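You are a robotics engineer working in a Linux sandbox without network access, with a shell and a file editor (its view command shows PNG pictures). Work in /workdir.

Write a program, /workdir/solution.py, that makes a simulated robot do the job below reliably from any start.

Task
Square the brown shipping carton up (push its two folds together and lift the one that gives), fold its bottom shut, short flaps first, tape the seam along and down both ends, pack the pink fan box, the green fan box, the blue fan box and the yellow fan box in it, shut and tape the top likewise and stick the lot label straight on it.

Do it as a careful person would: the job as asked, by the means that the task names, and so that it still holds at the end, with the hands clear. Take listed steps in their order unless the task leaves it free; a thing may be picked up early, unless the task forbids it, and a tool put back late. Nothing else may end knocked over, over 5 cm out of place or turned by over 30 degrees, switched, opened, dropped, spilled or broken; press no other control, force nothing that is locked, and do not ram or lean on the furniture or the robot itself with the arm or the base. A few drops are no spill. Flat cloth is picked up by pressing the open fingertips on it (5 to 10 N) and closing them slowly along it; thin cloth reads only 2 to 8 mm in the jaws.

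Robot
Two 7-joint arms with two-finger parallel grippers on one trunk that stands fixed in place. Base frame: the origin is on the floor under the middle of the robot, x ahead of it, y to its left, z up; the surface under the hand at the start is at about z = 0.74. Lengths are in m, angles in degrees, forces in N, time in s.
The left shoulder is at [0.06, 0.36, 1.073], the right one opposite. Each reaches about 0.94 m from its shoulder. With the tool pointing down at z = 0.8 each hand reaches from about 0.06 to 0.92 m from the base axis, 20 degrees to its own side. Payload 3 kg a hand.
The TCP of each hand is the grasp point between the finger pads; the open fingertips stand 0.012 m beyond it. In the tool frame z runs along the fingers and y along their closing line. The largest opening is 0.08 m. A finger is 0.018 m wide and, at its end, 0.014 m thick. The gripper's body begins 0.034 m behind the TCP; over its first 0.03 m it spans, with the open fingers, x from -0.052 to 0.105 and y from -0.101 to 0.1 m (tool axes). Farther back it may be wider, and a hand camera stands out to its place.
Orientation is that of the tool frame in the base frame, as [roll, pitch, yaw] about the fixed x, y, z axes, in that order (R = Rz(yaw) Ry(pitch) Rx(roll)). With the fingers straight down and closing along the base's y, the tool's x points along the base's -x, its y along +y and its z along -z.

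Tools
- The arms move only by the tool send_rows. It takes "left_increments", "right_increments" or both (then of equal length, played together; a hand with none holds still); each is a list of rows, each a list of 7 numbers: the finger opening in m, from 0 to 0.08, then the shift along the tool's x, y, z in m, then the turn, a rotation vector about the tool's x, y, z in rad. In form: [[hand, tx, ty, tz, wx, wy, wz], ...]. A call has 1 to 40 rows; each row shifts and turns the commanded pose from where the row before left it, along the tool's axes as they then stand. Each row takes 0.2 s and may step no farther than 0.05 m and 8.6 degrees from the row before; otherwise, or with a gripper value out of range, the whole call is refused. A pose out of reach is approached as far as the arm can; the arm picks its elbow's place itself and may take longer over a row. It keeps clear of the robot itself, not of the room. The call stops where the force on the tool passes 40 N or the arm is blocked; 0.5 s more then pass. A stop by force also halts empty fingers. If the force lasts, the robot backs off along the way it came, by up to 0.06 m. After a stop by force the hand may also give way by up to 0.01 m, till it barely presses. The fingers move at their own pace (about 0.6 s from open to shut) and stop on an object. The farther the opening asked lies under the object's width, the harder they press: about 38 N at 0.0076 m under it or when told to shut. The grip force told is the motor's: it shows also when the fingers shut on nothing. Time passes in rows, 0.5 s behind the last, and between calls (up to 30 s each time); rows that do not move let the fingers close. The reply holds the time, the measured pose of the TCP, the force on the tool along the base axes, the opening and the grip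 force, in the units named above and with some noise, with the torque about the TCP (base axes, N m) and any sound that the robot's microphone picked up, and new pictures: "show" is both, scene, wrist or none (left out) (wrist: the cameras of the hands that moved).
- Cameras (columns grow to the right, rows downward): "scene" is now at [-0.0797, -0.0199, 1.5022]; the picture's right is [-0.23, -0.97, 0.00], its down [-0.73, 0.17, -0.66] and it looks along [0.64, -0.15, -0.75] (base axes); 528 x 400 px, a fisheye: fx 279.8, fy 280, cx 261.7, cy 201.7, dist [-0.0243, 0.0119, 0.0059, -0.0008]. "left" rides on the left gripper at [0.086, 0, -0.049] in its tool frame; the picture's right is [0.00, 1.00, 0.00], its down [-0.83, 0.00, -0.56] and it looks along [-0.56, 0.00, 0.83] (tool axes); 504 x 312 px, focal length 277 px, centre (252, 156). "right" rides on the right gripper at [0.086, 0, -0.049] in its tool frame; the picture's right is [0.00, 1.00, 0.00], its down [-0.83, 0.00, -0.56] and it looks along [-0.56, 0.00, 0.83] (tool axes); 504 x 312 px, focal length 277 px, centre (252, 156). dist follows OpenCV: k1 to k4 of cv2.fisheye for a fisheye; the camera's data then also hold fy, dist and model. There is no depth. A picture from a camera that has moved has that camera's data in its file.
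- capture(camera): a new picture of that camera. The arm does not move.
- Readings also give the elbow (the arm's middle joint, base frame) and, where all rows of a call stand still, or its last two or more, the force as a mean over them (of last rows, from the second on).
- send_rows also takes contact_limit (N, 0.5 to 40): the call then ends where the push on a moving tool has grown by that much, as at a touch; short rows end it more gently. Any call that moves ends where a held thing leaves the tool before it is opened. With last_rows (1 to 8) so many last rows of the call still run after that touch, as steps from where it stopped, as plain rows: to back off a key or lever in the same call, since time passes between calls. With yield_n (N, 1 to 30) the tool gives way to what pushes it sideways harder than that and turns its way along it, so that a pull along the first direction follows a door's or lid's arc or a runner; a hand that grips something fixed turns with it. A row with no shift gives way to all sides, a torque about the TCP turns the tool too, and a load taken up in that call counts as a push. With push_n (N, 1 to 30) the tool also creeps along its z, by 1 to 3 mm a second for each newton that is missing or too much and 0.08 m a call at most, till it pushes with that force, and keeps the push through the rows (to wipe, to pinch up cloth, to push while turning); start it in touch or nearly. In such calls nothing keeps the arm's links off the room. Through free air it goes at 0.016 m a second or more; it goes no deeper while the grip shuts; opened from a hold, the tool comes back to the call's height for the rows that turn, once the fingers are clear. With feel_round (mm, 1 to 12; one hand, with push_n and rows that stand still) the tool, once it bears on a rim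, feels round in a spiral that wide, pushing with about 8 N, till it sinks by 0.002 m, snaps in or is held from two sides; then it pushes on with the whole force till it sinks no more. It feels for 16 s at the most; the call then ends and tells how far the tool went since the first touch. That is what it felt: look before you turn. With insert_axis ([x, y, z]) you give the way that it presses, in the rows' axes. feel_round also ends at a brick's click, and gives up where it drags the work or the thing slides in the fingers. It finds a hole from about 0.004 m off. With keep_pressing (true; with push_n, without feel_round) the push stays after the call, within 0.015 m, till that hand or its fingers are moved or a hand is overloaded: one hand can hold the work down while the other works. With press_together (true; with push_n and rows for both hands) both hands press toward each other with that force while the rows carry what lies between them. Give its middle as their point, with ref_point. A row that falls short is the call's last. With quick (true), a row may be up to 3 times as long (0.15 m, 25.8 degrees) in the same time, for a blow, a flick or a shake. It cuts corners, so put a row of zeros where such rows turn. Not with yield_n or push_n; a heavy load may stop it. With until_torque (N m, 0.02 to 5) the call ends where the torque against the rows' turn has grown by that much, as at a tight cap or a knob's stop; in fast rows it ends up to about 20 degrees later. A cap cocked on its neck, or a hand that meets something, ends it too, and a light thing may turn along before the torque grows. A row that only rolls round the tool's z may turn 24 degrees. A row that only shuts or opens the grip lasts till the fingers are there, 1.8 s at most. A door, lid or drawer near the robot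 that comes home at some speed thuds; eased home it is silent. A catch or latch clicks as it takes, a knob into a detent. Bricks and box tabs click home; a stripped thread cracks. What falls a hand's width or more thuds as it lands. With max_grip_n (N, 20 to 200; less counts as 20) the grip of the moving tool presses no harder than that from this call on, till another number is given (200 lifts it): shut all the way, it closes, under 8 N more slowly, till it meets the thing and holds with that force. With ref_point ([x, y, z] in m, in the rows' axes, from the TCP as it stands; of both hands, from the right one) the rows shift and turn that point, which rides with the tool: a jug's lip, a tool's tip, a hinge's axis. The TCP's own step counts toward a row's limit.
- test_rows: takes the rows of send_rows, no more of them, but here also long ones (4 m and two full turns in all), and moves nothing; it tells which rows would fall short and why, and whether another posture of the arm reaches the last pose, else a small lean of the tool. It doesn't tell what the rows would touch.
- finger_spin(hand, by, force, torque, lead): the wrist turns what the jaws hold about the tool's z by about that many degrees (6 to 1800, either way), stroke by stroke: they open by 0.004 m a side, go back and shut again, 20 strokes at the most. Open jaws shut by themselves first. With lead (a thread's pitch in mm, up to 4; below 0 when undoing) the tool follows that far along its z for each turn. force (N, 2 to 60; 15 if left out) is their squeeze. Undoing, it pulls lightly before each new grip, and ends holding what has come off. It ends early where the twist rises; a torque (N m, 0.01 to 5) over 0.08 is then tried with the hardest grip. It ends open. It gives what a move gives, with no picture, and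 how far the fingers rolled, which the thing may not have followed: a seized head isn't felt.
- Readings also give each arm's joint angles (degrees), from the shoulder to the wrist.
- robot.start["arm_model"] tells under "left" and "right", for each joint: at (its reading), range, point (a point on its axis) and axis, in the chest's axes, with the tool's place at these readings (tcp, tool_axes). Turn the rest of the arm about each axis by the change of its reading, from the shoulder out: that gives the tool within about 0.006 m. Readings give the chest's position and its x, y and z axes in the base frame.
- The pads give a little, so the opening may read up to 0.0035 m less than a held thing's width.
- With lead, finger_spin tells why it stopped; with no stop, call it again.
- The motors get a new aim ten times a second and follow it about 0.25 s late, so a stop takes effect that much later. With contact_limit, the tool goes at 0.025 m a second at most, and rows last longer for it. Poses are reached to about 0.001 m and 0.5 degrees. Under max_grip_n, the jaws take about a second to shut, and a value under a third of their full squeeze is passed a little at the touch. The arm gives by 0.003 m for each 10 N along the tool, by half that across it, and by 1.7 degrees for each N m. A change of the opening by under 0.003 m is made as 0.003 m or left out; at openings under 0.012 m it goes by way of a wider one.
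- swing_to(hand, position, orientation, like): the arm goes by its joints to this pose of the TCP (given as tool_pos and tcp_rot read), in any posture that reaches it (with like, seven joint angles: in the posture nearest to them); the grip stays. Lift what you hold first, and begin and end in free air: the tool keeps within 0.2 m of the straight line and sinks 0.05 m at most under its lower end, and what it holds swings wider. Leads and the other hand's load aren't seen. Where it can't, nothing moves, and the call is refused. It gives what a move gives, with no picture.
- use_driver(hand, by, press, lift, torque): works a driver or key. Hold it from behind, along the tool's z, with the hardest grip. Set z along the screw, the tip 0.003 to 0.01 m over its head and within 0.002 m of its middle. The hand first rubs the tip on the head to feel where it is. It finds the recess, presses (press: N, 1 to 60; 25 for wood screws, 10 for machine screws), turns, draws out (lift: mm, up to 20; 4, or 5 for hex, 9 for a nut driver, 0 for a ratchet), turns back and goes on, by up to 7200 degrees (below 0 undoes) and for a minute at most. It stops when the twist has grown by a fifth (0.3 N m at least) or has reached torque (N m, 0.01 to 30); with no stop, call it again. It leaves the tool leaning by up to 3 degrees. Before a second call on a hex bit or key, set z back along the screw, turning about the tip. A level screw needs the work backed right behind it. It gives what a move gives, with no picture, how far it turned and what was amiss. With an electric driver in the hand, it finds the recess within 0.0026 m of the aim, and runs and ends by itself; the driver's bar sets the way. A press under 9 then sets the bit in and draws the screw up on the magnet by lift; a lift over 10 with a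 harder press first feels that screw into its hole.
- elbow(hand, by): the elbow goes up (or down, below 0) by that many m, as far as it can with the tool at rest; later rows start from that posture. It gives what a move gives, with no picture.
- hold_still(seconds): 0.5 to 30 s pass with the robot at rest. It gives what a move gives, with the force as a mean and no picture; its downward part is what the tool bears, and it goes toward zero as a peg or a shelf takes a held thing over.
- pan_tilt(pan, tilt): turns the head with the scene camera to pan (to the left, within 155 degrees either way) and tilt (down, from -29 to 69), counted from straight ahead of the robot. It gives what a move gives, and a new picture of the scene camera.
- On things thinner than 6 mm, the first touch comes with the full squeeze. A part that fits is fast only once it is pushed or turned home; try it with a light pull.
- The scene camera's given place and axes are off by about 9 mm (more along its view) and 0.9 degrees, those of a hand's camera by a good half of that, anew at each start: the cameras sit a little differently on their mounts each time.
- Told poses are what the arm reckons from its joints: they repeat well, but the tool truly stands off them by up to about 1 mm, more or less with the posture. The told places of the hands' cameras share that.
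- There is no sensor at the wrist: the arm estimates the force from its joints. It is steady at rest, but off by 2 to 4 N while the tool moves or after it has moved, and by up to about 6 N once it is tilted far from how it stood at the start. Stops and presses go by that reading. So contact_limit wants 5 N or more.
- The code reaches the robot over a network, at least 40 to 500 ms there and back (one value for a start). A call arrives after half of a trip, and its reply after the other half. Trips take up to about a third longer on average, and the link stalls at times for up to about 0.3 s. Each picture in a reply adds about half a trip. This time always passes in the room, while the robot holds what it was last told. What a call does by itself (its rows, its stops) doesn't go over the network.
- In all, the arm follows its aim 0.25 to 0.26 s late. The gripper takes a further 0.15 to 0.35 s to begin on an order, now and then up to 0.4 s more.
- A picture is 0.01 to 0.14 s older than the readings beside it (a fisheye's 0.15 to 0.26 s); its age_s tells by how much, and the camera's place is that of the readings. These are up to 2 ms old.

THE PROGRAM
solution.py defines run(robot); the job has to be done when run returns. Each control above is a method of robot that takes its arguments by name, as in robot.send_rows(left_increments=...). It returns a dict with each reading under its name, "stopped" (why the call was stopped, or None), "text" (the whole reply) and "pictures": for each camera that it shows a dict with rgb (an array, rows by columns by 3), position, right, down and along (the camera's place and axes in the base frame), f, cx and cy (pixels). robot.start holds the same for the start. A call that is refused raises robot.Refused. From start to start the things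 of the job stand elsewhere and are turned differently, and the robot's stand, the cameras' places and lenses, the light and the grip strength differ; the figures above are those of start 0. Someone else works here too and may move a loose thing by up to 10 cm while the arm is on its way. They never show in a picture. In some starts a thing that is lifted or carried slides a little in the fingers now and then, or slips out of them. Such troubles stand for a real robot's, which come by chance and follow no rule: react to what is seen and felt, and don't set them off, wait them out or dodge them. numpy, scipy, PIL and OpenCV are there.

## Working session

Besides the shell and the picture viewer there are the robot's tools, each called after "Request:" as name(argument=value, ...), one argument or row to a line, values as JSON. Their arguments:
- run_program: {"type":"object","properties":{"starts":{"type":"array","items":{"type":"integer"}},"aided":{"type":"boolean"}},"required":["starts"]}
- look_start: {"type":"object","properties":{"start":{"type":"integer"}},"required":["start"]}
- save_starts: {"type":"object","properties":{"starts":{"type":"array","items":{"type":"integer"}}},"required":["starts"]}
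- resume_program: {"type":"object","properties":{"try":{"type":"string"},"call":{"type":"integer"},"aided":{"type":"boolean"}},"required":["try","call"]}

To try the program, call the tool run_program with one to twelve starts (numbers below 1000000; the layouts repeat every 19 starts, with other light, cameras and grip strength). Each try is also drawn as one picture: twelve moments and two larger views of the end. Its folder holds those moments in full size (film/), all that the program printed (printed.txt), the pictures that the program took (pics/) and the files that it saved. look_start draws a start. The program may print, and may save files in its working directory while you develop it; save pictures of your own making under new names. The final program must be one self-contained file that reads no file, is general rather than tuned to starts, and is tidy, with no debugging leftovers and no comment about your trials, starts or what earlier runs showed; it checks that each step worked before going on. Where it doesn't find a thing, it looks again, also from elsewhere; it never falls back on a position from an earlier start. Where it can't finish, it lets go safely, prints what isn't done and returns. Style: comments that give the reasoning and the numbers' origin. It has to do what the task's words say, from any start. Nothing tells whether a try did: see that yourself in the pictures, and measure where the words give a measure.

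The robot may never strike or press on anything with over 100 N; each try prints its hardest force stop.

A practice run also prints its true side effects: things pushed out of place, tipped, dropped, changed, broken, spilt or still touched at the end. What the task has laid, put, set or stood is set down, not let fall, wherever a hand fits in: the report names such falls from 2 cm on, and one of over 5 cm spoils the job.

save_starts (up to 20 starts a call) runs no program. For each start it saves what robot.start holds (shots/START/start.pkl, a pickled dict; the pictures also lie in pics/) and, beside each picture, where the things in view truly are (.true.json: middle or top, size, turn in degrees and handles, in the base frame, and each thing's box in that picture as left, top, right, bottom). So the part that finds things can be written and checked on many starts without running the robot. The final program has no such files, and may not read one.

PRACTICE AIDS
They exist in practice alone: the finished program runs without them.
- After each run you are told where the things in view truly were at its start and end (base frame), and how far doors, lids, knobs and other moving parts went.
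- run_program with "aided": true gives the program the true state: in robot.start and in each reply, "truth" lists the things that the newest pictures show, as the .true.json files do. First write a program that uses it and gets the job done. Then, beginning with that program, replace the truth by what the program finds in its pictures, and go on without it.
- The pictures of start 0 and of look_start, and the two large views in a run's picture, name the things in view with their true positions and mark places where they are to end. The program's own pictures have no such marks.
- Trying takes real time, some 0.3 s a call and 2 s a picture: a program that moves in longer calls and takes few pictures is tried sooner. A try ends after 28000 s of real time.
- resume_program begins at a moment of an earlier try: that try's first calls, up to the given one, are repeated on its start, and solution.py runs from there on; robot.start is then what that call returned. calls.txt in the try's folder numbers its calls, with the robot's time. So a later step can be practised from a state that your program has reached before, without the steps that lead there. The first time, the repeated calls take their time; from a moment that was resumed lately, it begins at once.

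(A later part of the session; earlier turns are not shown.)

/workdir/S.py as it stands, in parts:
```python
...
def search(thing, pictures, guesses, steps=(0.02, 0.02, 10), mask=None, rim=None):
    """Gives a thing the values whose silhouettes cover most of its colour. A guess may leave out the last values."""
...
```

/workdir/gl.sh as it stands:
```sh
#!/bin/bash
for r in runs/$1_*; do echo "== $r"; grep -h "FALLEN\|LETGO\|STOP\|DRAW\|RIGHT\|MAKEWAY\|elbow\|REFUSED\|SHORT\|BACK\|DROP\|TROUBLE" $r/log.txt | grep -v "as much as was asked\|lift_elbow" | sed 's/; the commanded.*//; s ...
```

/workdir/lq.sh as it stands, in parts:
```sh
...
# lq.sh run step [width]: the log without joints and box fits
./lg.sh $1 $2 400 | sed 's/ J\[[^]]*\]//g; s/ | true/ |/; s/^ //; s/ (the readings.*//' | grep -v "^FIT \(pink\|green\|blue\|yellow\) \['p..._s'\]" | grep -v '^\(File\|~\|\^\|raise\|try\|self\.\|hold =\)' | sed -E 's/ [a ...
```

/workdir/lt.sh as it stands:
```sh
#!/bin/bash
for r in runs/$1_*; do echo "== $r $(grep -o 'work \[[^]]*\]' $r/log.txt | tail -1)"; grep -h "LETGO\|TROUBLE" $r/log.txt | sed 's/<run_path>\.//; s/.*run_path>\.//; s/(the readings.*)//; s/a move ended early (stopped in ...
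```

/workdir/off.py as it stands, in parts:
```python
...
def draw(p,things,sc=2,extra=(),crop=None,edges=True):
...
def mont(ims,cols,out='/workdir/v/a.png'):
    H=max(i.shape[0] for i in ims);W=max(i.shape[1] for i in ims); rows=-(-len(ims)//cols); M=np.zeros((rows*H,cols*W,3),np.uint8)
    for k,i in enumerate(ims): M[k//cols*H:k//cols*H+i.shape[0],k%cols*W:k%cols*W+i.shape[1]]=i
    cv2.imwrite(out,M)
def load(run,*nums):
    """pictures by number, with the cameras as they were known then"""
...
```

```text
truly, at the end (base frame, m): brown shipping carton middle [0.599, -0.235, 0.792], turned -97.0 degrees; lot label middle [0.554, -0.241, 0.845], turned 172.0 degrees; brown shipping carton right top flap middle [0.501, -0.304, 0.839], turned to 89.9 degrees (shut 90.0, open 0.0)
truly, parts that move: brown shipping carton left wall turns from 90 (shut) to 0 (open) degrees: 2 at the start, 2 to 134.3 on the way, 88.4 at the end; brown shipping carton left top flap turns from 90 (shut) to 0 (open) degrees: 0 at the start, 0 to 96.1 on the way, 89.9 at the end; brown shipping carton front top flap turns from 90 (shut) to 0 (open) degrees: 0 at the start, 0 to 90.3 on the way, 90.2 at the end; brown shipping carton back wall turns from 90 (shut) to 0 (open) degrees: 178 at the start, 45.7 to 178 on the way, 91.6 at the end; brown shipping carton left bottom flap turns from 90 (shut) to 0 (open) degrees: 0 at the start, 0 to 150.4 on the way, 89.8 at the end; brown shipping carton front bottom flap turns from 90 (shut) to 0 (open) degrees: 0 at the start, 0 to 90.3 on the way, 90 at the end; brown shipping carton back top flap turns from 90 (shut) to 0 (open) degrees: 0 at the start, -0.2 to 90.3 on the way, 90.2 at the end; brown shipping carton back bottom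 flap turns from 90 (shut) to 0 (open) degrees: 0 at the start, 0 to 90.3 on the way, 90 at the end
all steps done 1417.3

start 164: the program ran to its end; ended at 1376 s after 675 calls; force stops 0; side effects: none; picture: runs/140_start164/film.png
truly, at the start (base frame, m): brown shipping carton middle [0.473, -0.229, 0.742], turned -73.0 degrees; pink fan box middle [0.439, 0.101, 0.759], turned 125.0 degrees; brown shipping carton inside top [0.43, -0.242, 0.828], turned -73.0 degrees; green fan box middle [0.473, -0.032, 0.759], turned -13.0 degrees; blue fan box middle [0.6, 0.217, 0.759], turned -1.0 degrees; yellow fan box middle [0.758, 0.126, 0.759], turned -173.0 degrees; lot label middle [0.706, -0.044, 0.815], turned -118.0 degrees; brown shipping carton back top flap middle [0.613, -0.363, 0.752], turned to 0.0 degrees (shut 90.0, open 0.0); brown shipping carton back wall middle [0.523, -0.391, 0.752], turned to 178.0 degrees (shut 90.0, open 0.0); brown shipping carton front top flap middle [0.563, -0.201, 0.742], turned to 0.0 degrees (shut 90.0, open 0.0); brown shipping carton left top flap middle [0.549, -0.168, 0.749], turned to 0.0 degrees (shut 90.0, open 0.0); brown shipping carton left wall middle [0.463, -0.195, 0.749], turned to 2.0 degrees (shut 90.0, open 0.0); brown shipping carton back bottom flap middle [0.434, -0.419, 0.752], turned to 0.0 degrees (shut 90.0, open 0.0); label feeder middle [0.729, -0.057, 0.777], turned -118.0 degrees; brown shipping carton front bottom flap middle [0.383, -0.256, 0.742], turned to 0.0 degrees (shut 90.0, open 0.0); brown shipping carton left bottom flap middle [0.377, -0.222, 0.749], turned to 0.0 degrees (shut 90.0, open 0.0)
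truly, at the end (base frame, m): brown shipping carton middle [0.602, -0.262, 0.792], turned -97.0 degrees; lot label middle [0.559, -0.267, 0.845], turned 172.0 degrees; brown shipping carton right top flap middle [0.505, -0.332, 0.839], turned to 89.9 degrees (shut 90.0, open 0.0); brown shipping carton right wall middle [0.5, -0.375, 0.792], turned to 88.1 degrees (shut 90.0, open 0.0)
truly, parts that move: brown shipping carton back top flap turns from 90 (shut) to 0 (open) degrees: 0 at the start, 0 to 90.3 on the way, 90.2 at the end; brown shipping carton back wall turns from 90 (shut) to 0 (open) degrees: 178 at the start, 46.3 to 178 on the way, 91.9 at the end; brown shipping carton front top flap turns from 90 (shut) to 0 (open) degrees: 0 at the start, 0 to 90.3 on the way, 90.2 at the end; brown shipping carton left top flap turns from 90 (shut) to 0 (open) degrees: 0 at the start, 0 to 95.2 on the way, 89.9 at the end; brown shipping carton left wall turns from 90 (shut) to 0 (open) degrees: 2 at the start, 2 to 133.7 on the way, 88.1 at the end; brown shipping carton back bottom flap turns from 90 (shut) to 0 (open) degrees: 0 at the start, 0 to 90.3 on the way, 90 at the end; brown shipping carton front bottom flap turns from 90 (shut) to 0 (open) degrees: 0 at the start, 0 to 90.4 on the way, 90.1 at the end; brown shipping carton left bottom flap turns from 90 (shut) to 0 (open) degrees: 0 at the start, 0 to 153.4 on the way, 89.8 at the end
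all steps done 1376.3

start 165: the program ran to its end; ended at 1435 s after 696 calls; force stops 0; side effects: none; picture: runs/140_start165/film.png
truly, at the start (base frame, m): brown shipping carton middle [0.595, -0.17, 0.742], turned -85.0 degrees; pink fan box middle [0.484, 0.046, 0.759], turned 6.0 degrees; brown shipping carton inside top [0.551, -0.173, 0.828], turned -85.0 degrees; green fan box middle [0.468, 0.144, 0.759], turned -6.0 degrees; blue fan box middle [0.523, 0.286, 0.759], turned -111.0 degrees; yellow fan box middle [0.699, 0.214, 0.759], turned 10.0 degrees; lot label middle [0.683, 0.089, 0.815], turned -79.0 degrees; brown shipping carton left wall middle [0.592, -0.135, 0.749], turned to 2.0 degrees (shut 90.0, open 0.0); brown shipping carton left bottom flap middle [0.502, -0.142, 0.749], turned to 0.0 degrees (shut 90.0, open 0.0); brown shipping carton front bottom flap middle [0.501, -0.178, 0.742], turned to 0.0 degrees (shut 90.0, open 0.0); brown shipping carton left top flap middle [0.682, -0.127, 0.749], turned to 0.0 degrees (shut 90.0, open 0.0); brown shipping carton front top flap middle [0.688, -0.162, 0.742], turned to 0.0 degrees (shut 90.0, open 0.0); label feeder middle [0.708, 0.094, 0.777], turned -79.0 degrees; brown shipping carton back wall middle [0.609, -0.339, 0.752], turned to 178.0 degrees (shut 90.0, open 0.0); brown shipping carton back bottom flap middle [0.516, -0.347, 0.752], turned to 0.0 degrees (shut 90.0, open 0.0); brown shipping carton back top flap middle [0.703, -0.331, 0.752], turned to 0.0 degrees (shut 90.0, open 0.0)
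truly, at the end (base frame, m): brown shipping carton middle [0.581, -0.203, 0.792], turned -96.0 degrees; lot label middle [0.537, -0.206, 0.845], turned 174.0 degrees
truly, parts that move: brown shipping carton left wall turns from 90 (shut) to 0 (open) degrees: 2 at the start, 2 to 134.6 on the way, 88.7 at the end; brown shipping carton left bottom flap turns from 90 (shut) to 0 (open) degrees: 0 at the start, 0 to 150.7 on the way, 89.8 at the end; brown shipping carton front bottom flap turns from 90 (shut) to 0 (open) degrees: 0 at the start, 0 to 90.3 on the way, 90.1 at the end; brown shipping carton left top flap turns from 90 (shut) to 0 (open) degrees: 0 at the start, 0 to 92.7 on the way, 89.9 at the end; brown shipping carton front top flap turns from 90 (shut) to 0 (open) degrees: 0 at the start, -0.3 to 90.3 on the way, 90.1 at the end; brown shipping carton back wall turns from 90 (shut) to 0 (open) degrees: 178 at the start, 45.4 to 178 on the way, 91.3 at the end; brown shipping carton back bottom flap turns from 90 (shut) to 0 (open) degrees: 0 at the start, 0 to 90.4 on the way, 90 at the end; brown shipping carton back top flap turns from 90 (shut) to 0 (open) degrees: 0 at the start, 0 to 90.3 on the way, 90.1 at the end
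all steps done 1434.5

start 166: the program ran to its end; ended at 1315 s after 635 calls; force stops 0; side effects: none; picture: runs/140_start166/film.png
truly, at the start (base frame, m): brown shipping carton middle [0.595, -0.135, 0.742], turned -90.0 degrees; pink fan box middle [0.593, 0.056, 0.759], turned 149.0 degrees; brown shipping carton inside top [0.55, -0.135, 0.828], turned -90.0 degrees; green fan box middle [0.796, 0.265, 0.759], turned -15.0 degrees; blue fan box middle [0.485, 0.261, 0.759], turned -62.0 degrees; yellow fan box middle [0.62, 0.31, 0.759], turned 162.0 degrees; lot label middle [0.745, 0.08, 0.815], turned -90.0 degrees; brown shipping carton left wall middle [0.595, -0.1, 0.749], turned to 2.0 degrees (shut 90.0, open 0.0); brown shipping carton left top flap middle [0.685, -0.1, 0.749], turned to 0.0 degrees (shut 90.0, open 0.0); brown shipping carton front top flap middle [0.689, -0.135, 0.742], turned to 0.0 degrees (shut 90.0, open 0.0); brown shipping carton left bottom flap middle [0.505, -0.1, 0.749], turned to 0.0 degrees (shut 90.0, open 0.0); brown shipping carton front bottom flap middle [0.501, -0.135, 0.742], turned to 0.0 degrees (shut 90.0, open 0.0); brown shipping carton back wall middle [0.595, -0.305, 0.752], turned to 178.0 degrees (shut 90.0, open 0.0); brown shipping carton back top flap middle [0.689, -0.305, 0.752], turned to 0.0 degrees (shut 90.0, open 0.0); brown shipping carton back bottom flap middle [0.501, -0.305, 0.752], turned to 0.0 degrees (shut 90.0, open 0.0); label feeder middle [0.771, 0.08, 0.777], turned -90.0 degrees
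truly, at the end (base frame, m): brown shipping carton middle [0.634, -0.214, 0.792], turned -98.0 degrees; lot label middle [0.59, -0.215, 0.845], turned 172.0 degrees
truly, parts that move: brown shipping carton left wall turns from 90 (shut) to 0 (open) degrees: 2 at the start, 2 to 133.7 on the way, 87.7 at the end; brown shipping carton left top flap turns from 90 (shut) to 0 (open) degrees: 0 at the start, -0.1 to 92.1 on the way, 89.9 at the end; brown shipping carton front top flap turns from 90 (shut) to 0 (open) degrees: 0 at the start, 0 to 90.3 on the way, 90.2 at the end; brown shipping carton left bottom flap turns from 90 (shut) to 0 (open) degrees: 0 at the start, 0 to 151.2 on the way, 89.7 at the end; brown shipping carton front bottom flap turns from 90 (shut) to 0 (open) degrees: 0 at the start, 0 to 90.3 on the way, 90.1 at the end; brown shipping carton back wall turns from 90 (shut) to 0 (open) degrees: 178 at the start, 46.3 to 178 on the way, 92.3 at the end; brown shipping carton back top flap turns from 90 (shut) to 0 (open) degrees: 0 at the start, -0.1 to 90.3 on the way, 90.2 at the end; brown shipping carton back bottom flap turns from 90 (shut) to 0 (open) degrees: 0 at the start, 0 to 90.3 on the way, 90 at the end
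all steps done 1315.2

start 168: the program ran to its end; ended at 1718 s after 785 calls; force stops 0; side effects: none; picture: runs/140_start168/film.png
truly, at the start (base frame, m): pink fan box middle [0.431, 0.01, 0.759], turned -11.0 degrees; brown shipping carton inside top [0.451, -0.217, 0.828], turned -4.0 degrees; green fan box middle [0.467, 0.1, 0.759], turned 6.0 degrees; blue fan box middle [0.566, 0.188, 0.759], turned -166.0 degrees; yellow fan box middle [0.808, 0.133, 0.759], turned -78.0 degrees; lot label middle [0.616, 0.032, 0.815], turned -78.0 degrees; brown shipping carton back bottom flap middle [0.617, -0.278, 0.752], turned to 0.0 degrees (shut 90.0, open 0.0); leaflet middle [0.839, -0.327, 0.873], turned -98.0 degrees; brown shipping carton back wall middle [0.624, -0.184, 0.752], turned to 178.0 degrees (shut 90.0, open 0.0); brown shipping carton back top flap middle [0.63, -0.091, 0.752], turned to 0.0 degrees (shut 90.0, open 0.0); label feeder middle [0.642, 0.037, 0.777], turned -78.0 degrees; brown shipping carton front bottom flap middle [0.448, -0.266, 0.742], turned to 0.0 degrees (shut 90.0, open 0.0); brown shipping carton left bottom flap middle [0.413, -0.26, 0.749], turned to 0.0 degrees (shut 90.0, open 0.0); brown shipping carton left wall middle [0.419, -0.17, 0.749], turned to 2.0 degrees (shut 90.0, open 0.0); brown shipping carton front top flap middle [0.461, -0.079, 0.742], turned to 0.0 degrees (shut 90.0, open 0.0); brown shipping carton left top flap middle [0.426, -0.08, 0.749], turned to 0.0 degrees (shut 90.0, open 0.0)
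truly, at the end (base frame, m): brown shipping carton middle [0.513, -0.274, 0.792], turned -93.0 degrees; lot label middle [0.469, -0.278, 0.845], turned 177.0 degrees; brown shipping carton right top flap middle [0.421, -0.352, 0.839], turned to 89.9 degrees (shut 90.0, open 0.0); brown shipping carton right wall middle [0.421, -0.395, 0.792], turned to 87.8 degrees (shut 90.0, open 0.0); red tape gun middle [0.492, -0.544, 0.769], turned 9.0 degrees; brown shipping carton back top flap middle [0.383, -0.274, 0.843], turned to 90.2 degrees (shut 90.0, open 0.0)
truly, parts that move: brown shipping carton back bottom flap turns from 90 (shut) to 0 (open) degrees: 0 at the start, 0 to 90.3 on the way, 90 at the end; brown shipping carton back wall turns from 90 (shut) to 0 (open) degrees: 178 at the start, 45.2 to 178 on the way, 92.2 at the end; brown shipping carton back top flap turns from 90 (shut) to 0 (open) degrees: 0 at the start, 0 to 90.3 on the way, 90.2 at the end; brown shipping carton front bottom flap turns from 90 (shut) to 0 (open) degrees: 0 at the start, 0 to 90.3 on the way, 90 at the end; brown shipping carton left bottom flap turns from 90 (shut) to 0 (open) degrees: 0 at the start, 0 to 148.5 on the way, 89.7 at the end; brown shipping carton left wall turns from 90 (shut) to 0 (open) degrees: 2 at the start, 2 to 134.8 on the way, 87.8 at the end; brown shipping carton front top flap turns from 90 (shut) to 0 (open) degrees: 0 at the start, -0.7 to 90.3 on the way, 90.2 at the end; brown shipping carton left top flap turns from 90 (shut) to 0 (open) degrees: 0 at the start, 0 to 94.8 on the way, 89.9 at the end
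all steps done 1717.8

start 170: the program ran to its end; ended at 1857 s after 969 calls; force stops 0; side effects: pk gun on the floor; picture: runs/140_start170/film.png
truly, at the start (base frame, m): brown shipping carton middle [0.631, -0.178, 0.742], turned -60.0 degrees; pink fan box middle [0.566, 0.045, 0.759], turned -25.0 degrees; brown shipping carton inside top [0.592, -0.2, 0.828], turned -60.0 degrees; green fan box middle [0.573, 0.186, 0.759], turned 179.0 degrees; blue fan box middle [0.605, 0.329, 0.759], turned 153.0 degrees; yellow fan box middle [0.815, 0.27, 0.759], turned -42.0 degrees; lot label middle [0.81, 0.062, 0.815], turned -72.0 degrees; brown shipping carton left wall middle [0.613, -0.147, 0.749], turned to 2.0 degrees (shut 90.0, open 0.0); brown shipping carton left top flap middle [0.691, -0.103, 0.749], turned to 0.0 degrees (shut 90.0, open 0.0); brown shipping carton left bottom flap middle [0.535, -0.192, 0.749], turned to 0.0 degrees (shut 90.0, open 0.0); brown shipping carton front top flap middle [0.712, -0.131, 0.742], turned to 0.0 degrees (shut 90.0, open 0.0); brown shipping carton front bottom flap middle [0.549, -0.224, 0.742], turned to 0.0 degrees (shut 90.0, open 0.0); brown shipping carton back wall middle [0.715, -0.325, 0.752], turned to 178.0 degrees (shut 90.0, open 0.0); brown shipping carton back top flap middle [0.796, -0.279, 0.752], turned to 0.0 degrees (shut 90.0, open 0.0); brown shipping carton back bottom flap middle [0.633, -0.372, 0.752], turned to 0.0 degrees (shut 90.0, open 0.0); label feeder middle [0.834, 0.07, 0.777], turned -72.0 degrees
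truly, at the end (base frame, m): lot label middle [0.81, 0.062, 0.815], turned -72.0 degrees
truly, parts that move: brown shipping carton left wall turns from 90 (shut) to 0 (open) degrees: 2 at the start, 2 to 133.5 on the way, 88.6 at the end; brown shipping carton left top flap turns from 90 (shut) to 0 (open) degrees: 0 at the start, 0 to 94.8 on the way, 90 at the end; brown shipping carton left bottom flap turns from 90 (shut) to 0 (open) degrees: 0 at the start, 0 to 153.7 on the way, 89.8 at the end; brown shipping carton front top flap turns from 90 (shut) to 0 (open) degrees: 0 at the start, 0 to 90.3 on the way, 90.3 at the end; brown shipping carton front bottom flap turns from 90 (shut) to 0 (open) degrees: 0 at the start, 0 to 90.4 on the way, 90.2 at the end; brown shipping carton back wall turns from 90 (shut) to 0 (open) degrees: 178 at the start, 46.5 to 178 on the way, 91.4 at the end; brown shipping carton back top flap turns from 90 (shut) to 0 (open) degrees: 0 at the start, -0.2 to 90.3 on the way, 90.3 at the end; brown shipping carton back bottom flap turns from 90 (shut) to 0 (open) degrees: 0 at the start, 0 to 90.4 on the way, 90.1 at the end
Trying again because a move ended early (stopped in row 17 (right hand): the held thing left the tool; the commanded pose is now the measured one).
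Trying again because a move ended early (stopped in row 14 (right hand): the held thing left the tool; the commanded pose is now the measured one).
Trying again because a move ended early (stopped in row 28 (right hand): the held thing left the tool; the commanded pose is now the measured one).
Trying again because the tape gun was not found.
TROUBLE in 14 tape the top : the tape gun was not found
```

```bash
cd /workdir && ./lt.sh 140 && ./gl.sh 140 200 14 | grep -v "^== runs/140_start16[3-8]"
```

```text
== runs/140_start153 work [ 0.4696 -0.18   80.    ]
LETGO Dropped: row 8 (right hand): the held thing left the tool ['tape:2378', 'tape_from_left:2336', 'move:577']
LETGO Trouble: there is no room for the fingers at the tape gun ['tape:2363', 'recover_gun:2231', 'free_gun:2213']
LETGO Trouble: there is no room for the fingers at the tape gun ['tape:2363', 'recover_gun:2231', 'free_gun:2213']
LETGO Trouble: there is no room for the fingers at the tape gun ['tape:2363', 'recover_gun:2231', 'free_gun:2213']
TROUBLE there is no room for the fingers at the tape gun
== runs/140_start154 work [ 0.578 -0.18  90.   ]
LETGO Trouble: the pictures of the table do not agree ['survey:1777']
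Trouble: row 13 (left hand): passed its limit at 40 N  ['square_up:1963', 'raise_fold:1990', 'move:577']
LETGO Dropped: row 10 (right hand): the held thing left the tool ['tape:2378', 'tape_from_right:2352', 'move:577']
== runs/140_start155 
Trouble: row 10 (left hand): passed its limit at 47 N  ['square_up:1962', 'make_room:1940', 'clear_away:1915']
Trouble: row 10 (left hand): passed its limit at 40 N  ['square_up:1962', 'make_room:1940', 'clear_away:1915']
LETGO Trouble: row 4 (left hand): passed its limit at 44 N  ['square_up:1962', 'make_room:1940', 'clear_away:1915']
LETGO Trouble: row 4 (left hand): passed its limit at 51 N  ['square_up:1962', 'make_room:1940', 'clear_away:1915']
TROUBLE row 4 (left hand): passed its limit at 51 N 
== runs/140_start158 work [ 0.5974 -0.16   85.    ]
LETGO Dropped: row 17 (right hand): the held thing left the tool ['tape:2378', 'tape_from_left:2339', 'start_strip:2324']
LETGO Trouble: the tape gun was not found ['tape:2363', 'recover_gun:2224', 'find_fallen_gun:2661']
LETGO Trouble: the tape gun was not found ['tape:2363', 'recover_gun:2224', 'find_fallen_gun:2661']
LETGO Trouble: the tape gun was not found ['tape:2363', 'recover_gun:2224', 'find_fallen_gun:2661']
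TROUBLE the tape gun was not found
== runs/140_start160 work [ 0.5676 -0.18   80.    ]
LETGO Dropped: row 31 (right hand): the held thing left the tool ['tape:2378', 'tape_from_right:2357', 'move:577']
== runs/140_start161 work [ 0.548 -0.2   85.   ]
LETGO Dropped: row 9 (right hand): the held thing left the tool ['tape:2378', 'tape_from_left:2339', 'start_strip:2323']
LETGO Trouble: there is no room for the fingers at the tape gun ['tape:2363', 'recover_gun:2231', 'free_gun:2213']
LETGO Trouble: there is no room for the fingers at the tape gun ['tape:2363', 'recover_gun:2231', 'free_gun:2213']
LETGO Trouble: there is no room for the fingers at the tape gun ['tape:2363', 'recover_gun:2231', 'free_gun:2213']
TROUBLE there is no room for the fingers at the tape gun
== runs/140_start163 work [ 0.518 -0.18  85.   ]
== runs/140_start164 work [ 0.52 -0.2  85.  ]
== runs/140_start165 work [ 0.498 -0.18  85.   ]
== runs/140_start166 work [ 0.548 -0.2   85.   ]
== runs/140_start168 work [ 0.43 -0.2  90.  ]
== runs/140_start170 work [ 0.598 -0.16  85.   ]
LETGO Dropped: row 17 (right hand): the held thing left the tool ['tape:2378', 'tape_from_right:2354', 'start_strip:2324']
LETGO Dropped: row 14 (right hand): the held thing left the tool ['tape:2378', 'tape_from_right:2350', 'move:577']
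LETGO Dropped: row 28 (right hand): the held thing left the tool ['tape:2378', 'tape_from_right:2357', 'move:577']
LETGO Trouble: the tape gun was not found ['tape:2363', 'recover_gun:2224', 'find_fallen_gun:2661']
LETGO Trouble: the tape gun was not found ['tape:2363', 'recover_gun:2224', 'find_fallen_gun:2661']
TROUBLE the tape gun was not found
== runs/140_start153
  354.7 tape>tape_from_left:2336 R [ 0.502 -0.498  1.242] F[ 0 -1  0] o0.000 J[-30 -11   6 104  13  97 -18] thud  STOP row 8 : the held thing left the tool
LETGO <run_path>.Dropped: a move ended early (row 8 : the held thing left the tool
FALLEN ['p043_scene'] [ 0.407 -0.337  0.789] z [ 0.41  0.91 -0.  ] | true [0.404, -0.336, 0.786] -25.0 90
FALLEN ['p054_scene'] [ 0.373 -0.42   0.77 ] z [ 0.02 -0.02  1.  ] | true [0.374, -0.419, 0.769] -47.0 0
LETGO <run_path>.Trouble: there is no room for the fingers at the tape gun ['tape:2363', 'recover_gun:2231', 'free_gun:2213']
FALLEN ['p068_scene'] [ 0.373 -0.42   0.77 ] z [0.05 0.01 1.  ] | true [0.374, -0.419, 0.769] -47.0 0
LETGO <run_path>.Trouble: there is no room for the fingers at the tape gun ['tape:2363', 'recover_gun:2231', 'free_gun:2213']
FALLEN ['p082_scene'] [ 0.373 -0.42   0.769] z [0.02 0.04 1.  ] | true [0.374, -0.419, 0.769] -47.0 0
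LETGO <run_path>.Trouble: there is no room for the fingers at the tape gun ['tape:2363', 'recover_gun:2231', 'free_gun:2213']
TROUBLE there is no room for the fingers at the tape gun
== runs/140_start154
LETGO <run_path>.Trouble: the pictures of the table do not agree ['survey:1777']
  148.4 carry_box>carry:1696 L [0.652 0.095 0.871] F[-1  1 -2] o0.007 J[ 29  32  -5 105   4  44  18] thud  STOP row 7 (left hand): the held thing left the tool
  255.2 square_up>raise_fold:1990 L [ 0.647 -0.224  0.76 ] F[2 2 0] o0.040 J[ 34  76  16  49   7  43 -63] R [ 0.621 -0.528  0.916] F[ 1 -3  0] o0.040 J[  2  19 -14 120 -38  44 -67]   STOP row 13 (left
LETGO run_path>.Trouble: a move ended early (row 13 (left hand): passed its limit at 40 N 
  677.1 tape>tape_from_right:2352 R [ 0.583 -0.357  1.191] F[ 0 -1 -2] o0.000 J[ -24  -10   26  111   -6   75 -178] thud  STOP row 10 : the held thing left the tool
LETGO <run_path>.Dropped: a move ended early (row 10 : the held thing left the tool
FALLEN ['p079_scene'] [ 0.72  -0.58   0.767] z [0. 0. 1.] | true [0.718, -0.58, 0.769] 79.0 0
RIGHT [ 0.711 -0.707  0.767] [ 0.  0. -1.] [-0.21 -0.98  0.  ]
== runs/140_start155
  72.9 move_box>draw_along:1881 L [0.602 0.103 0.794] F[ 0 -1  2] o0.000 J[ 24  33  -1 123 -27  12  50]   STOP row 10 (left hand): passed its limit at 47 N 
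LETGO run_path>.Trouble: a move ended early (row 10 (left hand): passed its limit at 47 N 
  73.7 attempt>let_go:1712 L [0.602 0.103 0.792] F[ 0  0 -1] o0.000 J[ 24  33  -1 123 -27  12  50]   STOP row 1 (left hand): passed its limit at 40 N 
  109.2 move_box>draw_along:1881 L [0.603 0.103 0.792] F[ 0  0 -1] o0.007 J[ 25  33  -1 123 -26  12  49]   STOP row 10 (left hand): passed its limit at 40 N 
LETGO run_path>.Trouble: a move ended early (row 10 (left hand): passed its limit at 40 N 
  146.3 move_box>draw_along:1882 L [0.605 0.117 0.792] F[-2  2  6] o0.010 J[-14  40  36 119 -69  27  74]   STOP row 4 (left hand): passed its limit at 44 N 
LETGO <run_path>.Trouble: a move ended early (row 4 (left hand): passed its limit at 44 N 
  185.3 move_box>draw_along:1882 L [0.605 0.114 0.792] F[1 0 0] o0.010 J[-15  41  37 118 -69  28  74]   STOP row 4 (left hand): passed its limit at 51 N 
LETGO <run_path>.Trouble: a move ended early (row 4 (left hand): passed its limit at 51 N 
  186.2 attempt>let_go:1712 L [0.605 0.115 0.792] F[ 0 -1  0] o0.000 J[-15  41  37 118 -69  28  74]   STOP row 1 (left hand): passed its limit at 40 N 
TROUBLE a move ended early (row 4 (left hand): passed its limit at 51 N 
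== runs/140_start158
  519.7 tape_from_left>start_strip:2324 R [ 0.607 -0.085  1.205] F[ 1  2 -1] o0.000 J[-3  7 25 93 18 77 22] rip, snap, thud  STOP row 17 : the held thing left the tool
LETGO <run_path>.Dropped: a move ended early (row 17 : the held thing left the tool
FALLEN not found [ 0.5992 -0.1328  0.979 ] [0.684, 0.027, 1.092]
LETGO <run_path>.Trouble: the tape gun was not found ['tape:2363', 'recover_gun:2224', 'find_fallen_gun:2661']
FALLEN not found [ 0.5992 -0.1328  0.979 ] [0.684, 0.027, 1.092]
LETGO <run_path>.Trouble: the tape gun was not found ['tape:2363', 'recover_gun:2224', 'find_fallen_gun:2661']
FALLEN not found [ 0.5992 -0.1328  0.979 ] [0.684, 0.027, 1.092]
LETGO <run_path>.Trouble: the tape gun was not found ['tape:2363', 'recover_gun:2224', 'find_fallen_gun:2661']
TROUBLE the tape gun was not found
== runs/140_start160
  102.4 carry_box>carry:1692 L [ 0.52 -0.04  0.87] F[-1  0  1] o0.027 J[ 33  26   9 114  -6  40  32]   STOP row 1 (left hand): the held thing left the tool
  697.7 tape>tape_from_right:2357 R [ 0.641 -0.469  1.077] F[-1  2  1] o0.000 J[ -24    9   16  106  -10   69 -102]   STOP row 31 : the held thing left the tool
LETGO <run_path>.Dropped: a move ended early (row 31 : the held thing left the tool
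FALLEN ['p080_scene'] [ 0.463 -0.507  0.784] z [-0.21  0.98 -0.  ] | true [0.462, -0.508, 0.781] 11.0 90
FALLEN ['p091_scene'] [ 0.497 -0.592  0.77 ] z [ 0.02 -0.    1.  ] | true [0.496, -0.591, 0.769] -8.0 0
RIGHT [ 0.37  -0.589  0.773] [-0.02  0.   -1.  ] [-0.99  0.16  0.02]
== runs/140_start161
  370.5 tape_from_left>start_strip:2323 R [ 0.571 -0.044  1.201] F[ 2 -1  1] o0.000 J[-3  7 33 93 10 80 32] thud  STOP row 9 : the held thing left the tool
LETGO <run_path>.Dropped: a move ended early (row 9 : the held thing left the tool
  REFUSED swing_to the robot refused a call (it found no way there; nothing moved)
FALLEN ['p045_scene'] [0.648 0.107 0.797] z [ 0.8  -0.02 -0.6 ] | true [0.645, 0.108, 0.8] -85.0 127
LETGO <run_path>.Trouble: there is no room for the fingers at the tape gun ['tape:2363', 'recover_gun:2231', 'free_gun:2213']
FALLEN ['p059_scene'] [0.648 0.107 0.798] z [ 0.8  -0.04 -0.6 ] | true [0.645, 0.108, 0.8] -85.0 127
LETGO <run_path>.Trouble: there is no room for the fingers at the tape gun ['tape:2363', 'recover_gun:2231', 'free_gun:2213']
FALLEN ['p073_scene'] [0.648 0.106 0.798] z [ 0.83 -0.01 -0.56] | true [0.645, 0.108, 0.8] -85.0 127
LETGO <run_path>.Trouble: there is no room for the fingers at the tape gun ['tape:2363', 'recover_gun:2231', 'free_gun:2213']
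TROUBLE there is no room for the fingers at the tape gun
  68.6 set_box_down>carry_box:1855 L [ 0.488 -0.036  0.852] F[-2 -1 -1] o0.030 J[ 41  25   2 120  -1  35  31]   STOP row 5 (left hand): the held thing left the tool
  93.2 set_box_down>carry_box:1855 L [ 0.493 -0.037  0.871] F[-1  0 -1] o0.039 J[ 35  23   8 119  -5  38  33]   STOP row 5 (left hand): the held thing left the tool
  1312.6 rise>glide:1669 L [ 0.67  -0.025  1.094] F[ 0  0 -1] o0.000 J[ -34   44   77  107  -91   33 -208]    SHORT left hand out of reach, approached as far as the arm can row 4 (row 4: joint 7 at it
== runs/140_start170
  502.2 tape_from_right>start_strip:2324 R [ 0.589 -0.287  1.156] F[ 0  0 -1] o0.000 J[  -7   -5   16  112   -6   73 -163] thud  STOP row 17 : the held thing left the tool
LETGO <run_path>.Dropped: a move ended early (row 17 : the held thing left the tool
FALLEN ['p055_scene'] [ 0.499 -0.551  0.785] z [-0.63  0.78  0.  ] | true [0.499, -0.552, 0.781] 38.0 90
FALLEN ['p066_scene'] [ 0.57  -0.61   0.769] z [-0.  0.  1.] | true [0.568, -0.61, 0.769] 20.0 0
RIGHT [ 0.457 -0.668  0.769] [ 0. -0. -1.] [-0.94 -0.33  0.  ]
  1454.6 tape>tape_from_right:2350 R [ 0.643 -0.453  1.082] F[0 1 0] o0.009 J[ -13    8    6  106   -6   69 -128]   STOP row 14 : the held thing left the tool
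LETGO <run_path>.Dropped: a move ended early (row 14 : the held thing left the tool
FALLEN ['p173_scene'] [ 0.555 -0.616  0.767] z [-0.01 -0.    1.  ] | true [0.553, -0.616, 0.769] 27.0 0
RIGHT [ 0.451 -0.688  0.765] [ 0.01  0.   -1.  ] [-0.89 -0.45 -0.01]
  1700.0 tape>tape_from_right:2357 R [ 0.642 -0.448  1.077] F[ 0 -1  0] o0.004 J[-19  10  12 105  -5  71 -99]   STOP row 28 : the held thing left the tool
LETGO <run_path>.Dropped: a move ended early (row 28 : the held thing left the tool
FALLEN not found [ 0.9   -0.434  0.784] [0.578, -0.365, 0.993]
LETGO <run_path>.Trouble: the tape gun was not found ['tape:2363', 'recover_gun:2224', 'find_fallen_gun:2661']
FALLEN not found [ 0.9   -0.434  0.784] [0.578, -0.365, 0.993]
```

```bash
cd /workdir && sed -n '/^def on_long_flap/,$p' src/e_poses.py
```

```text
def on_long_flap(side, spot, stance, angle, radius=0.062, off=0.0):
    """Fingertips on a long flap that stands at an angle: the left hand has the near one, the right hand the far one.

    Each hand keeps to its own side, for the arms to pass, and they lean apart as their fingertips come together.
    """
    middle, e, f = axes(spot, LEVELS[stance][1])
    inward = side * f
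    normal = Z * sind(angle) - inward * cosd(angle)
    tip = middle + side * e * 0.025 - inward * HINGE_ACROSS + (inward * sind(angle) + Z * cosd(angle)) * radius
    R = rot(normal, 15 * cosd(angle)) @ frame(leaning(inward, min(25, 5 + angle / 3)), -inward)
    return tip_at(tip + normal * (0.002 + off), R, 0.06, -EDGE if angle < 65 else EDGE)


def holding(spot, stance, along, angle, off=0.0):
    """The left hand astride the seam, leaning out of the gun's way, a finger on each long flap as these stand at an angle.

    Fingers that had to slide on the flaps would jam them like an arch or drag the carton along. So the hand turns and
    shuts to keep each finger on one point of its flap, 0.074 from the hinge and 0.023 before or behind the hand's middle.
    """
    across = HINGE_ACROSS - 0.074 * sind(angle)
    middle, e, _ = axes(spot, LEVELS[stance][2] + 0.074 * cosd(angle) + off)
    away = -heading(spot[2] + bearing((across, 0.023)))
    return tip_at(middle + e * along, frame(leaning(away, 40), away), min(0.08, 2 * math.hypot(across, 0.023)), -EDGE)


def standing_by(spot, stance):
    """Where the left hand waits while the gun passes. It leans in line with its arm, for an unmistakable posture."""
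    middle, e, f = axes(spot, LEVELS[stance][2] + 0.06)
    point = middle + e * 0.02 - f * 0.18
    away = heading(bearing(point - SHOULDER["left"]))
    return tip_at(point, frame(leaning(away, 28), away), 0.08, -EDGE)


# The jaws hold the gun's handle; a `hold` is the gun's pitch in them and the TCP's x and z in the gun's frame.
NOMINAL_HOLD = (85, -0.1255, 0)  # the handle's tail then just swings past the palm
NOSE, ROLLER, ROLLER_RADIUS = np.array([0.1535, -0.017, -0.029]), np.array([0.1415, -0.0505, 0]), 0.012
# The tape sticks under 4 N, but the handle pries the jaws open at 0.032 N m per N of grip. Going up an end, the gun's
# weight helps, the more the farther it leans over the carton; going down, it would hinder. So each end gets a strip that
# starts low on it. CLIMB has the roller's depths, the leans at which the gun's side plate clears the edge, and shares of
# the angle by which the hand turns against the gun. That keeps growing, as pried jaws press only while they open.
CLIMB = (0.051, 11.5, 0.3), (0.051, 11.5, 0.6), (0.042, 14.3, 0.85), (0.035, 16.8, 0.92), (0.025, 20, 0.97), (0.008, 21, 1)
STEEP = -70  # the gun's pitch at the corner
ON_SEAM = ROLLER_RADIUS - 0.004  # the flaps give by about this much


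def gun_holding(hold):
    return Pose(np.array([hold[1], -0.017, hold[2]]), rot(Y, -hold[0]) @ down(0), 0.0)


def pivoting(spot, hold, pitch):
    """The hand on the handle while the gun, nose on the table, is pitched up and turns in the loose jaws.

    Part of the turn comes from leaning the hand, which saves reach; but the more the gun then leans, the more it droops.
    It stands no steeper than 71 degrees, or it would jam instead of swinging down.
    """
    def hand(pitch, share):
        lean, lever = max(0, pitch - 15) * share, gun_holding(hold).position - NOSE
        return Pose(place(rot(Y, pitch - lean) @ lever + NOSE + Z * GUN_Z, spot), down(spot[2], lean), 0.0)

    shares = max(0.2, (hold[0] - 71) / (hold[0] - 15)) + np.arange(0, 0.35, 0.05)
    return hand(pitch, next((s for s in shares if posture("right", *hand(hold[0], s).moved(Z * 0.06)[:2])[1] >= 4), shares[-1]))


def rolling(spot, stance, hold, along, height, pitch, push=0):
    """The gun's roller at a place by the seam, pressing down with `push`. At a pitch of 0 its nose points along e."""
    middle, e, f = axes(spot, LEVELS[stance][2] + height)
    gun, hand = rot(f, pitch) @ np.column_stack([e, Z, f]), gun_holding(hold)
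    lever = gun @ (ROLLER - hand.position)
    # Measured give in m per N: the arm's and the card's, and the wrist's across the long lever of the gun.
    soft = np.cross(f, unit(lever))
    return Pose(middle + e * along - lever - push * (0.0007 * Z + 0.0029 * soft * soft[2]), gun @ hand.R, 0.0)


def righting(gun, pitch):
    """The hand's way from a fallen gun's handle, gripped at a pitch, till the gun stands on its nose, leaning to the shoulder."""
    def nose_height(R):
        return -NOSE[2] * abs(R[2, 2]) + ROLLER_RADIUS * math.hypot(*R[2, :2])

    start, way = Pose(gun.carrying(ROLLER), gun.R, 0.0), []
    leaning_back = rot(heading(bearing(SHOULDER["right"] - start.position) + 90), 15)
    upright = start._replace(R=leaning_back @ rot(Z, bearing(gun.R[:, 1]) - 90) @ rot(Y, 90))
    for share in np.linspace(0, 1, 16):
        R, hand = between(start, upright, share).R, gun_holding((pitch + (NOMINAL_HOLD[0] - pitch) * share, *NOMINAL_HOLD[1:]))
        position = start.position + Z * (nose_height(R) - nose_height(gun.R)) + R @ (hand.position - ROLLER)
        way.append(Pose(np.maximum(position, (0, -1, TABLE + 0.022)), R @ hand.R, 0.0))
    return way


def waiting(work):
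    """Where the gun's nose hangs between strips: low over the open table beyond the right end.

    Should it fall, that is well in from the table's edge and still within reach.
    """
    return np.array([min(work[0] + 0.16, 0.69), work[1] - 0.29, 35])


def showing(work):
    """The left camera looks along the waiting gun's plate, which then hides nothing."""
    nose = waiting(work)
    return {"left": gaze(axes(shifted(nose, -0.055), 0.92)[0], nose[2] - 90, 0.38, 29),
            "right": pivoting(shifted(nose, *-NOSE[:2]), NOMINAL_HOLD, NOMINAL_HOLD[0]).moved(Z * 0.05)}


def gun_approach(spot, stance, hold):
    """From the right, over the raised flaps, to beside the left end.

    It passes nearer the robot, to stay in reach, and ends farther from it, to let the left hand in.
    """
    way = (-0.27, 0.06, -75, -0.07), (-0.15, 0.08, -55, 0.06), (0, 0.08, -55, 0), (0.17, 0.075, -60, 0), (0.19, 0.01, -72, -0.07)
    return [rolling(spot, stance, hold, *key).moved(-nearer * axes(spot)[2]) for *key, nearer in way]


def gun_turning(work, hold):
    """The waiting gun turns to face the right end, the way that the wrist's last joint allows."""
    return [rolling((*waiting(work)[:2] - [0.04, 0], work[2] + turn), UPRIGHT, hold, 0, -0.04, -85) for turn in (90, 180)]


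def up_the_end(spot, stance, hold, grip):
    """The roller's way up the end at the spot's head, which gives by 0.003, and over the seam.

    4 N take 3 degrees of the wrist's give, and a grip of 21 N has to be pried by 17 degrees more. At the top the push is
    eased and the roller lifted, since pried jaws would leave it behind the edge.
    """
    gun, most = partial(rolling, spot, stance, hold), np.interp(grip, (21, 25, 36), (22, 16, 9))
    path = []
    for depth, lean, share in (*CLIMB, (*CLIMB[-1][:2], 0)):
        pose = gun(HALF_LENGTH + ROLLER_RADIUS - 0.003, -depth, lean - 90)
        path.append(pose._replace(R=rot(axes(spot)[2], -most * share) @ pose.R))
    return [*path, gun(0.137, 0.012, STEEP), gun(0.128, 0.026, STEEP), gun(0.11, 0.026, STEEP)]


# A `grip` on a fan box: camera at its tail (0) or head (180), TCP beyond its middle, lean, TCP's height.
PACKING_GRIPS = [(flip, 0.018, 0, 0.771) for flip in (0, 180)]
OTHER_GRIPS = [(flip, offset, lean, z) for lean in (0, 12, -12, 24, -24) for z in (0.771, 0.776)
               for offset in (0.016, -0.016, 0.034, -0.034) for flip in (0, 180)]


def on_box(spot, grip):
    flip, offset, lean, z = grip
    return Pose(np.append(spot[:2], z) + heading(spot[2] + flip) * offset, down(spot[2] + flip, lean), 0.066)


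def box_holding(values):
    """The hand in a box's frame: the TCP beyond its middle, the TCP's height, and how far the box has tilted."""
    return on_box((0, 0, 0), (0, values[0], values[2], values[1]))


def with_label(tip, direction, slope, opening):
    """Fingers along a direction and sloping down, one above and one below the label; the camera is on their right."""
    return tip_at(tip, frame(leaning(direction, 90 - slope), np.cross(direction, Z)), opening)


def peeling(label, pulled, opening=0.0):
    """Pinches the label 0.015 in from its loose end and peels it at 50 degrees; `pulled` is below 0 on the way in."""
    middle, u, _ = axes(label, LABEL_Z + 0.006)
    way = u if pulled < 0 else u * (1 - cosd(50)) + Z * sind(50)
    return with_label(middle - u * (LABEL_HALF[0] - 0.015) + way * pulled, u, 36 + min(6, max(0, pulled * 400)), opening)


LABEL_ACROSS = (-0.043, 0.043)  # the middles of the top flaps; the leaflet shows the label on the far one


def laying(place_for_label, along, height, opening=0.0):
    middle, e, _ = axes(place_for_label, LEVELS[UPRIGHT][2] + height)
    return with_label(middle + e * along, -e, 55, opening)


def dabbing(place_for_label, along, height, lean=25):
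    middle, e, _ = axes(place_for_label, LEVELS[UPRIGHT][2] + height)
    return tip_at(middle + e * along, frame(leaning(e, lean), -e), 0.03, EDGE)
```

```bash
cd /workdir && cat off.py | head -40; cat k95.py; for s in 153 158 161 170; do echo "== $s"; grep -n -A8 "left the tool" runs/140_start$s/log.txt | tail -12 | sed 's/ J\[[^]]*\]//g; s/(the readings.*//; s/; the commanded.*//; s/  */ /g' | cut -c1-200; done
```

```text
from S import *
import pickle,glob,json
np.set_printoptions(precision=4, suppress=True, linewidth=200)
def start_pics(s):
    st=pickle.load(open(f'/workdir/shots/{s}/start.pkl','rb'))
    sp=np.concatenate([arm_spheres(h,st[h+'_joint angles']) for h in HANDS]+[hand_spheres(np.array(st[h+'_tool_pos']),down(0),0.08) for h in HANDS])
    return {n:Picture(Camera(n),d,sp) for n,d in st['pictures'].items()}
def run_pics(d,cams=None,sel='*'):
    cams=cams or {n:Camera(n) for n in('scene','left','right')}; out=[]
    for f in sorted(glob.glob(f'{d}/p{sel}_*.pkl')):
        k=pickle.load(open(f,'rb')); sp=np.concatenate([arm_spheres(h,k['joints'][h]) for h in HANDS]+[hand_spheres(*k['pose'][h]) for h in HANDS])
        p=Picture(cams[k['name']],k['data'],sp); p.k=k; p.tag=f.split('/')[-1][:-4]; t=k['truth'] or []
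        p.truth={x['name']:x for x in (t['things'] if isinstance(t,dict) else t)}; out.append(p)
    return out,cams
def draw(p,things,sc=2,extra=(),crop=None,edges=True):
    im=cv2.resize(p.data['rgb'][:,:,::-1],None,fx=sc,fy=sc,interpolation=cv2.INTER_CUBIC)
    cl=cv2.resize(p.clear,None,fx=sc,fy=sc,interpolation=cv2.INTER_NEAREST); im[cl==0]=im[cl==0]*0.6
    T=lambda uv:np.int32(((uv+0.5)*sc-0.5)*8)
    for t in things:
        for q in t.quads():
            r=(q[:,None]+(np.roll(q,-1,0)-q)[:,None]*np.arange(4)[:,None]/4).reshape(-1,3); cv2.polylines(im,[T(p.project(r))],True,(255,255,0),1,cv2.LINE_AA,3)
        if edges and t.colour!='dark':
            n,E=outline(t,p,0.006)
            if E:
                for uv in E[4]: cv2.circle(im,tuple(int(v) for v in T(uv)),8,(0,0,255),-1,cv2.LINE_AA,3)
    for P in extra: cv2.polylines(im,[T(p.project(P))],False,(0,255,0),1,cv2.LINE_AA,3)
    if crop: im=im[int(crop[1]*sc):int(crop[3]*sc),int(crop[0]*sc):int(crop[2]*sc)]
    cv2.putText(im,getattr(p,'tag',''),(3,14),0,0.5,(0,255,255),1)
    return im
def mont(ims,cols,out='/workdir/v/a.png'):
    H=max(i.shape[0] for i in ims);W=max(i.shape[1] for i in ims); rows=-(-len(ims)//cols); M=np.zeros((rows*H,cols*W,3),np.uint8)
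    for k,i in enumerate(ims): M[k//cols*H:k//cols*H+i.shape[0],k%cols*W:k%cols*W+i.shape[1]]=i
    cv2.imwrite(out,M)
def load(run,*nums):
    """pictures by number, with the cameras as they were known then"""
    out=[]
    for n in nums:
        f=glob.glob(f'/workdir/runs/{run}/p{n:03d}_*.pkl')[0]; k=pickle.load(open(f,'rb'))
        c=Camera(k['name']); c.cast,c.error=k['cams'][k['name']]
        sp=np.concatenate([arm_spheres(h,k['joints'][h]) for h in HANDS]+[hand_spheres(*k['pose'][h]) for h in HANDS])
from off import *
import re
for f in sorted(glob.glob('runs/1[0-2][0-9]_*/log.txt')):
    L=open(f).read().splitlines(); dr=None; sp=f.replace('log.txt','state2.pkl')
    if not glob.glob(sp): continue
    d=pickle.load(open(sp,'rb'))[1][1]
    for i,l in enumerate(L):
        if l.startswith('STEP'): st=l.split()[1]
        if l.startswith('LETGO') and 'Dropped' in l and 'tape' in l: dr=re.findall(r"'(\w+):",l)[1:3]; prev=[x for x in L[max(0,i-3):i] if 'R [' in x]; pos=np.array(re.search(r'R \[([^]]*)\]',prev[-1])[1].split(),float) if prev else np.zeros(3)
        if l.startswith('FALLEN') and dr:
            m=re.search(r'true \[([^]]*)\] .* (\S+)$',l)
            if m: p=np.array(m[1].split(','),float); print(f[5:-8],st,dr[0],'hand depth %.2f z %.2f'%(depth_on(d['table'],pos),pos[2]),'gun depth %.2f'%depth_on(d['table'],p),'tilt',m[2])
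            else: print(f[5:-8],st,dr,'hand depth %.2f'%depth_on(d['table'],pos),l[:40])
            dr=None
== 153
190: 354.7 send_ tape>tape_from_left:2336 R [ 0.502 -0.498 1.242] F[ 0 -1 0] o0.000 thud STOP stopped in row 8 (right hand): the held thing left the tool
191:LETGO <run_path>.Dropped: a move ended early (stopped in row 8 (right hand): the held thing left the tool
192- 356.1 send_ attempt>let_go:1712 L [ 0.295 -0.123 1.04 ] F[ 2 -1 -1] o0.080 
193- 357.1 send_ rise>glide:1669 L [ 0.295 -0.122 1.1 ] F[0 0 1] o0.080 
194- 360.7 swing park>fly:1683 L [0.4 0.4 1.14] F[ 0 -1 2] o0.080 
195- 361.5 send_ park>fly:1685 L [0.401 0.4 1.14 ] F[ 0 -1 1] o0.080 
196- 363.6 swing park>fly:1683 R [ 0.36 -0.58 1.16] F[ 2 0 -2] o0.000 
197- 364.3 send_ park>fly:1685 R [ 0.36 -0.58 1.16] F[ 2 0 -2] o0.000 
198- 367.1 swing measure>fly:1683 L [0.506 0.005 1.145] F[-1 -2 1] o0.080 
199- 368.8 swing measure>fly:1683 R [ 0.443 -0.368 1.146] F[-1 -1 -1] o0.000 
== 158
219: 519.7 send_ tape_from_left>start_strip:2324 R [ 0.607 -0.085 1.205] F[ 1 2 -1] o0.000 rip, snap, thud STOP stopped in row 17 (right hand): the held thing left the tool
220:LETGO <run_path>.Dropped: a move ended early (stopped in row 17 (right hand): the held thing left the tool
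221- 521.4 send_ attempt>let_go:1712 L [ 0.579 -0.224 0.977] F[ 0 -3 0] o0.054 
222- 522.9 send_ rise>glide:1669 L [ 0.58 -0.224 1.096] F[0 0 1] o0.054 
223- 527.5 swing park>fly:1683 L [0.4 0.401 1.14 ] F[0 0 0] o0.054 
224- 528.6 send_ park>fly:1685 L [0.4 0.399 1.14 ] F[-1 0 0] o0.054 
225- 532.0 swing park>fly:1683 R [ 0.359 -0.58 1.16 ] F[ 0 1 -3] o0.000 
226- 533.1 send_ park>fly:1685 R [ 0.361 -0.58 1.16 ] F[ 0 1 -2] o0.000 
227- 536.5 swing measure>fly:1683 L [0.618 0.031 1.146] F[-1 0 -2] o0.054 
228- 538.8 swing measure>fly:1683 R [ 0.582 -0.346 1.146] F[-1 2 -1] o0.000 
== 161
196: 370.5 send_ tape_from_left>start_strip:2323 R [ 0.571 -0.044 1.201] F[ 2 -1 1] o0.000 thud STOP stopped in row 9 (right hand): the held thing left the tool
197:LETGO <run_path>.Dropped: a move ended early (stopped in row 9 (right hand): the held thing left the tool
198- 371.8 send_ attempt>let_go:1712 L [ 0.531 -0.262 0.976] F[0 0 0] o0.054 
199- 373.2 send_ rise>glide:1669 L [ 0.531 -0.262 1.096] F[ 1 0 -2] o0.054 
200- REFUSED swing_to the robot refused a call (it found no way there; nothing moved)
201- 376.5 swing park>fly:1683 L [0.466 0.069 1.17 ] F[ 0 1 -2] o0.054 
202- 378.6 swing park>fly:1683 L [0.4 0.4 1.14] F[ 1 0 -2] o0.054 
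203- 379.4 send_ park>fly:1685 L [0.4 0.4 1.14] F[ 0 0 -2] o0.054 
204- 382.7 swing park>fly:1683 R [ 0.36 -0.58 1.16] F[ 3 -1 0] o0.000 
205- 383.5 send_ park>fly:1685 R [ 0.36 -0.58 1.16] F[2 0 2] o0.000 
== 170
715- 1468.5 swing measure>fly:1683 L [0.619 0.024 1.145] F[0 0 0] o0.080 
--
820: 1700.0 send_ tape>tape_from_right:2357 R [ 0.642 -0.448 1.077] F[ 0 -1 0] o0.004 STOP stopped in row 28 (right hand): the held thing left the tool
821:LETGO <run_path>.Dropped: a move ended early (stopped in row 28 (right hand): the held thing left the tool
822- 1701.4 send_ attempt>let_go:1712 L [ 0.413 -0.113 0.956] F[ 1 -2 -1] o0.080 thud 
823- 1702.8 send_ attempt>let_go:1712 R [ 0.645 -0.446 1.118] F[1 0 1] o0.000 
824- 1704.2 send_ rise>glide:1669 L [ 0.414 -0.114 1.1 ] F[ 0 0 -2] o0.080 
825- 1707.8 swing park>fly:1683 L [0.4 0.4 1.14] F[ 3 -2 -1] o0.080 
826- 1708.6 send_ park>fly:1685 L [0.4 0.4 1.14] F[ 3 -2 -1] o0.080 
827- 1710.7 swing park>fly:1683 R [ 0.36 -0.58 1.16] F[0 1 0] o0.000 
828- 1711.5 send_ park>fly:1685 R [ 0.36 -0.58 1.16] F[0 1 0] o0.000 
829- 1713.8 swing measure>fly:1683 L [0.618 0.026 1.145] F[ 2 0 -1] o0.080 
```

```bash
cd /workdir && cat > k120.py <<'E'
from off import *
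import re,sys
ims=[]
for run in sys.argv[1:]:
    L=open(f'runs/{run}/log.txt').read().splitlines()
    i=[i for i,l in enumerate(L) if l.startswith('LETGO') and 'Dropped' in l][-1]
    n=int(re.search(r"'p(\d+)_s",next(l for l in L[i:] if l.startswith('FIT card')))[1])
    p=load(run,n)[0]; ims.append(draw(p,[],1.7))
mont(ims,2)
E
python k120.py 140_start153 140_start158 140_start161 140_start170
```

```text
(no output)
```

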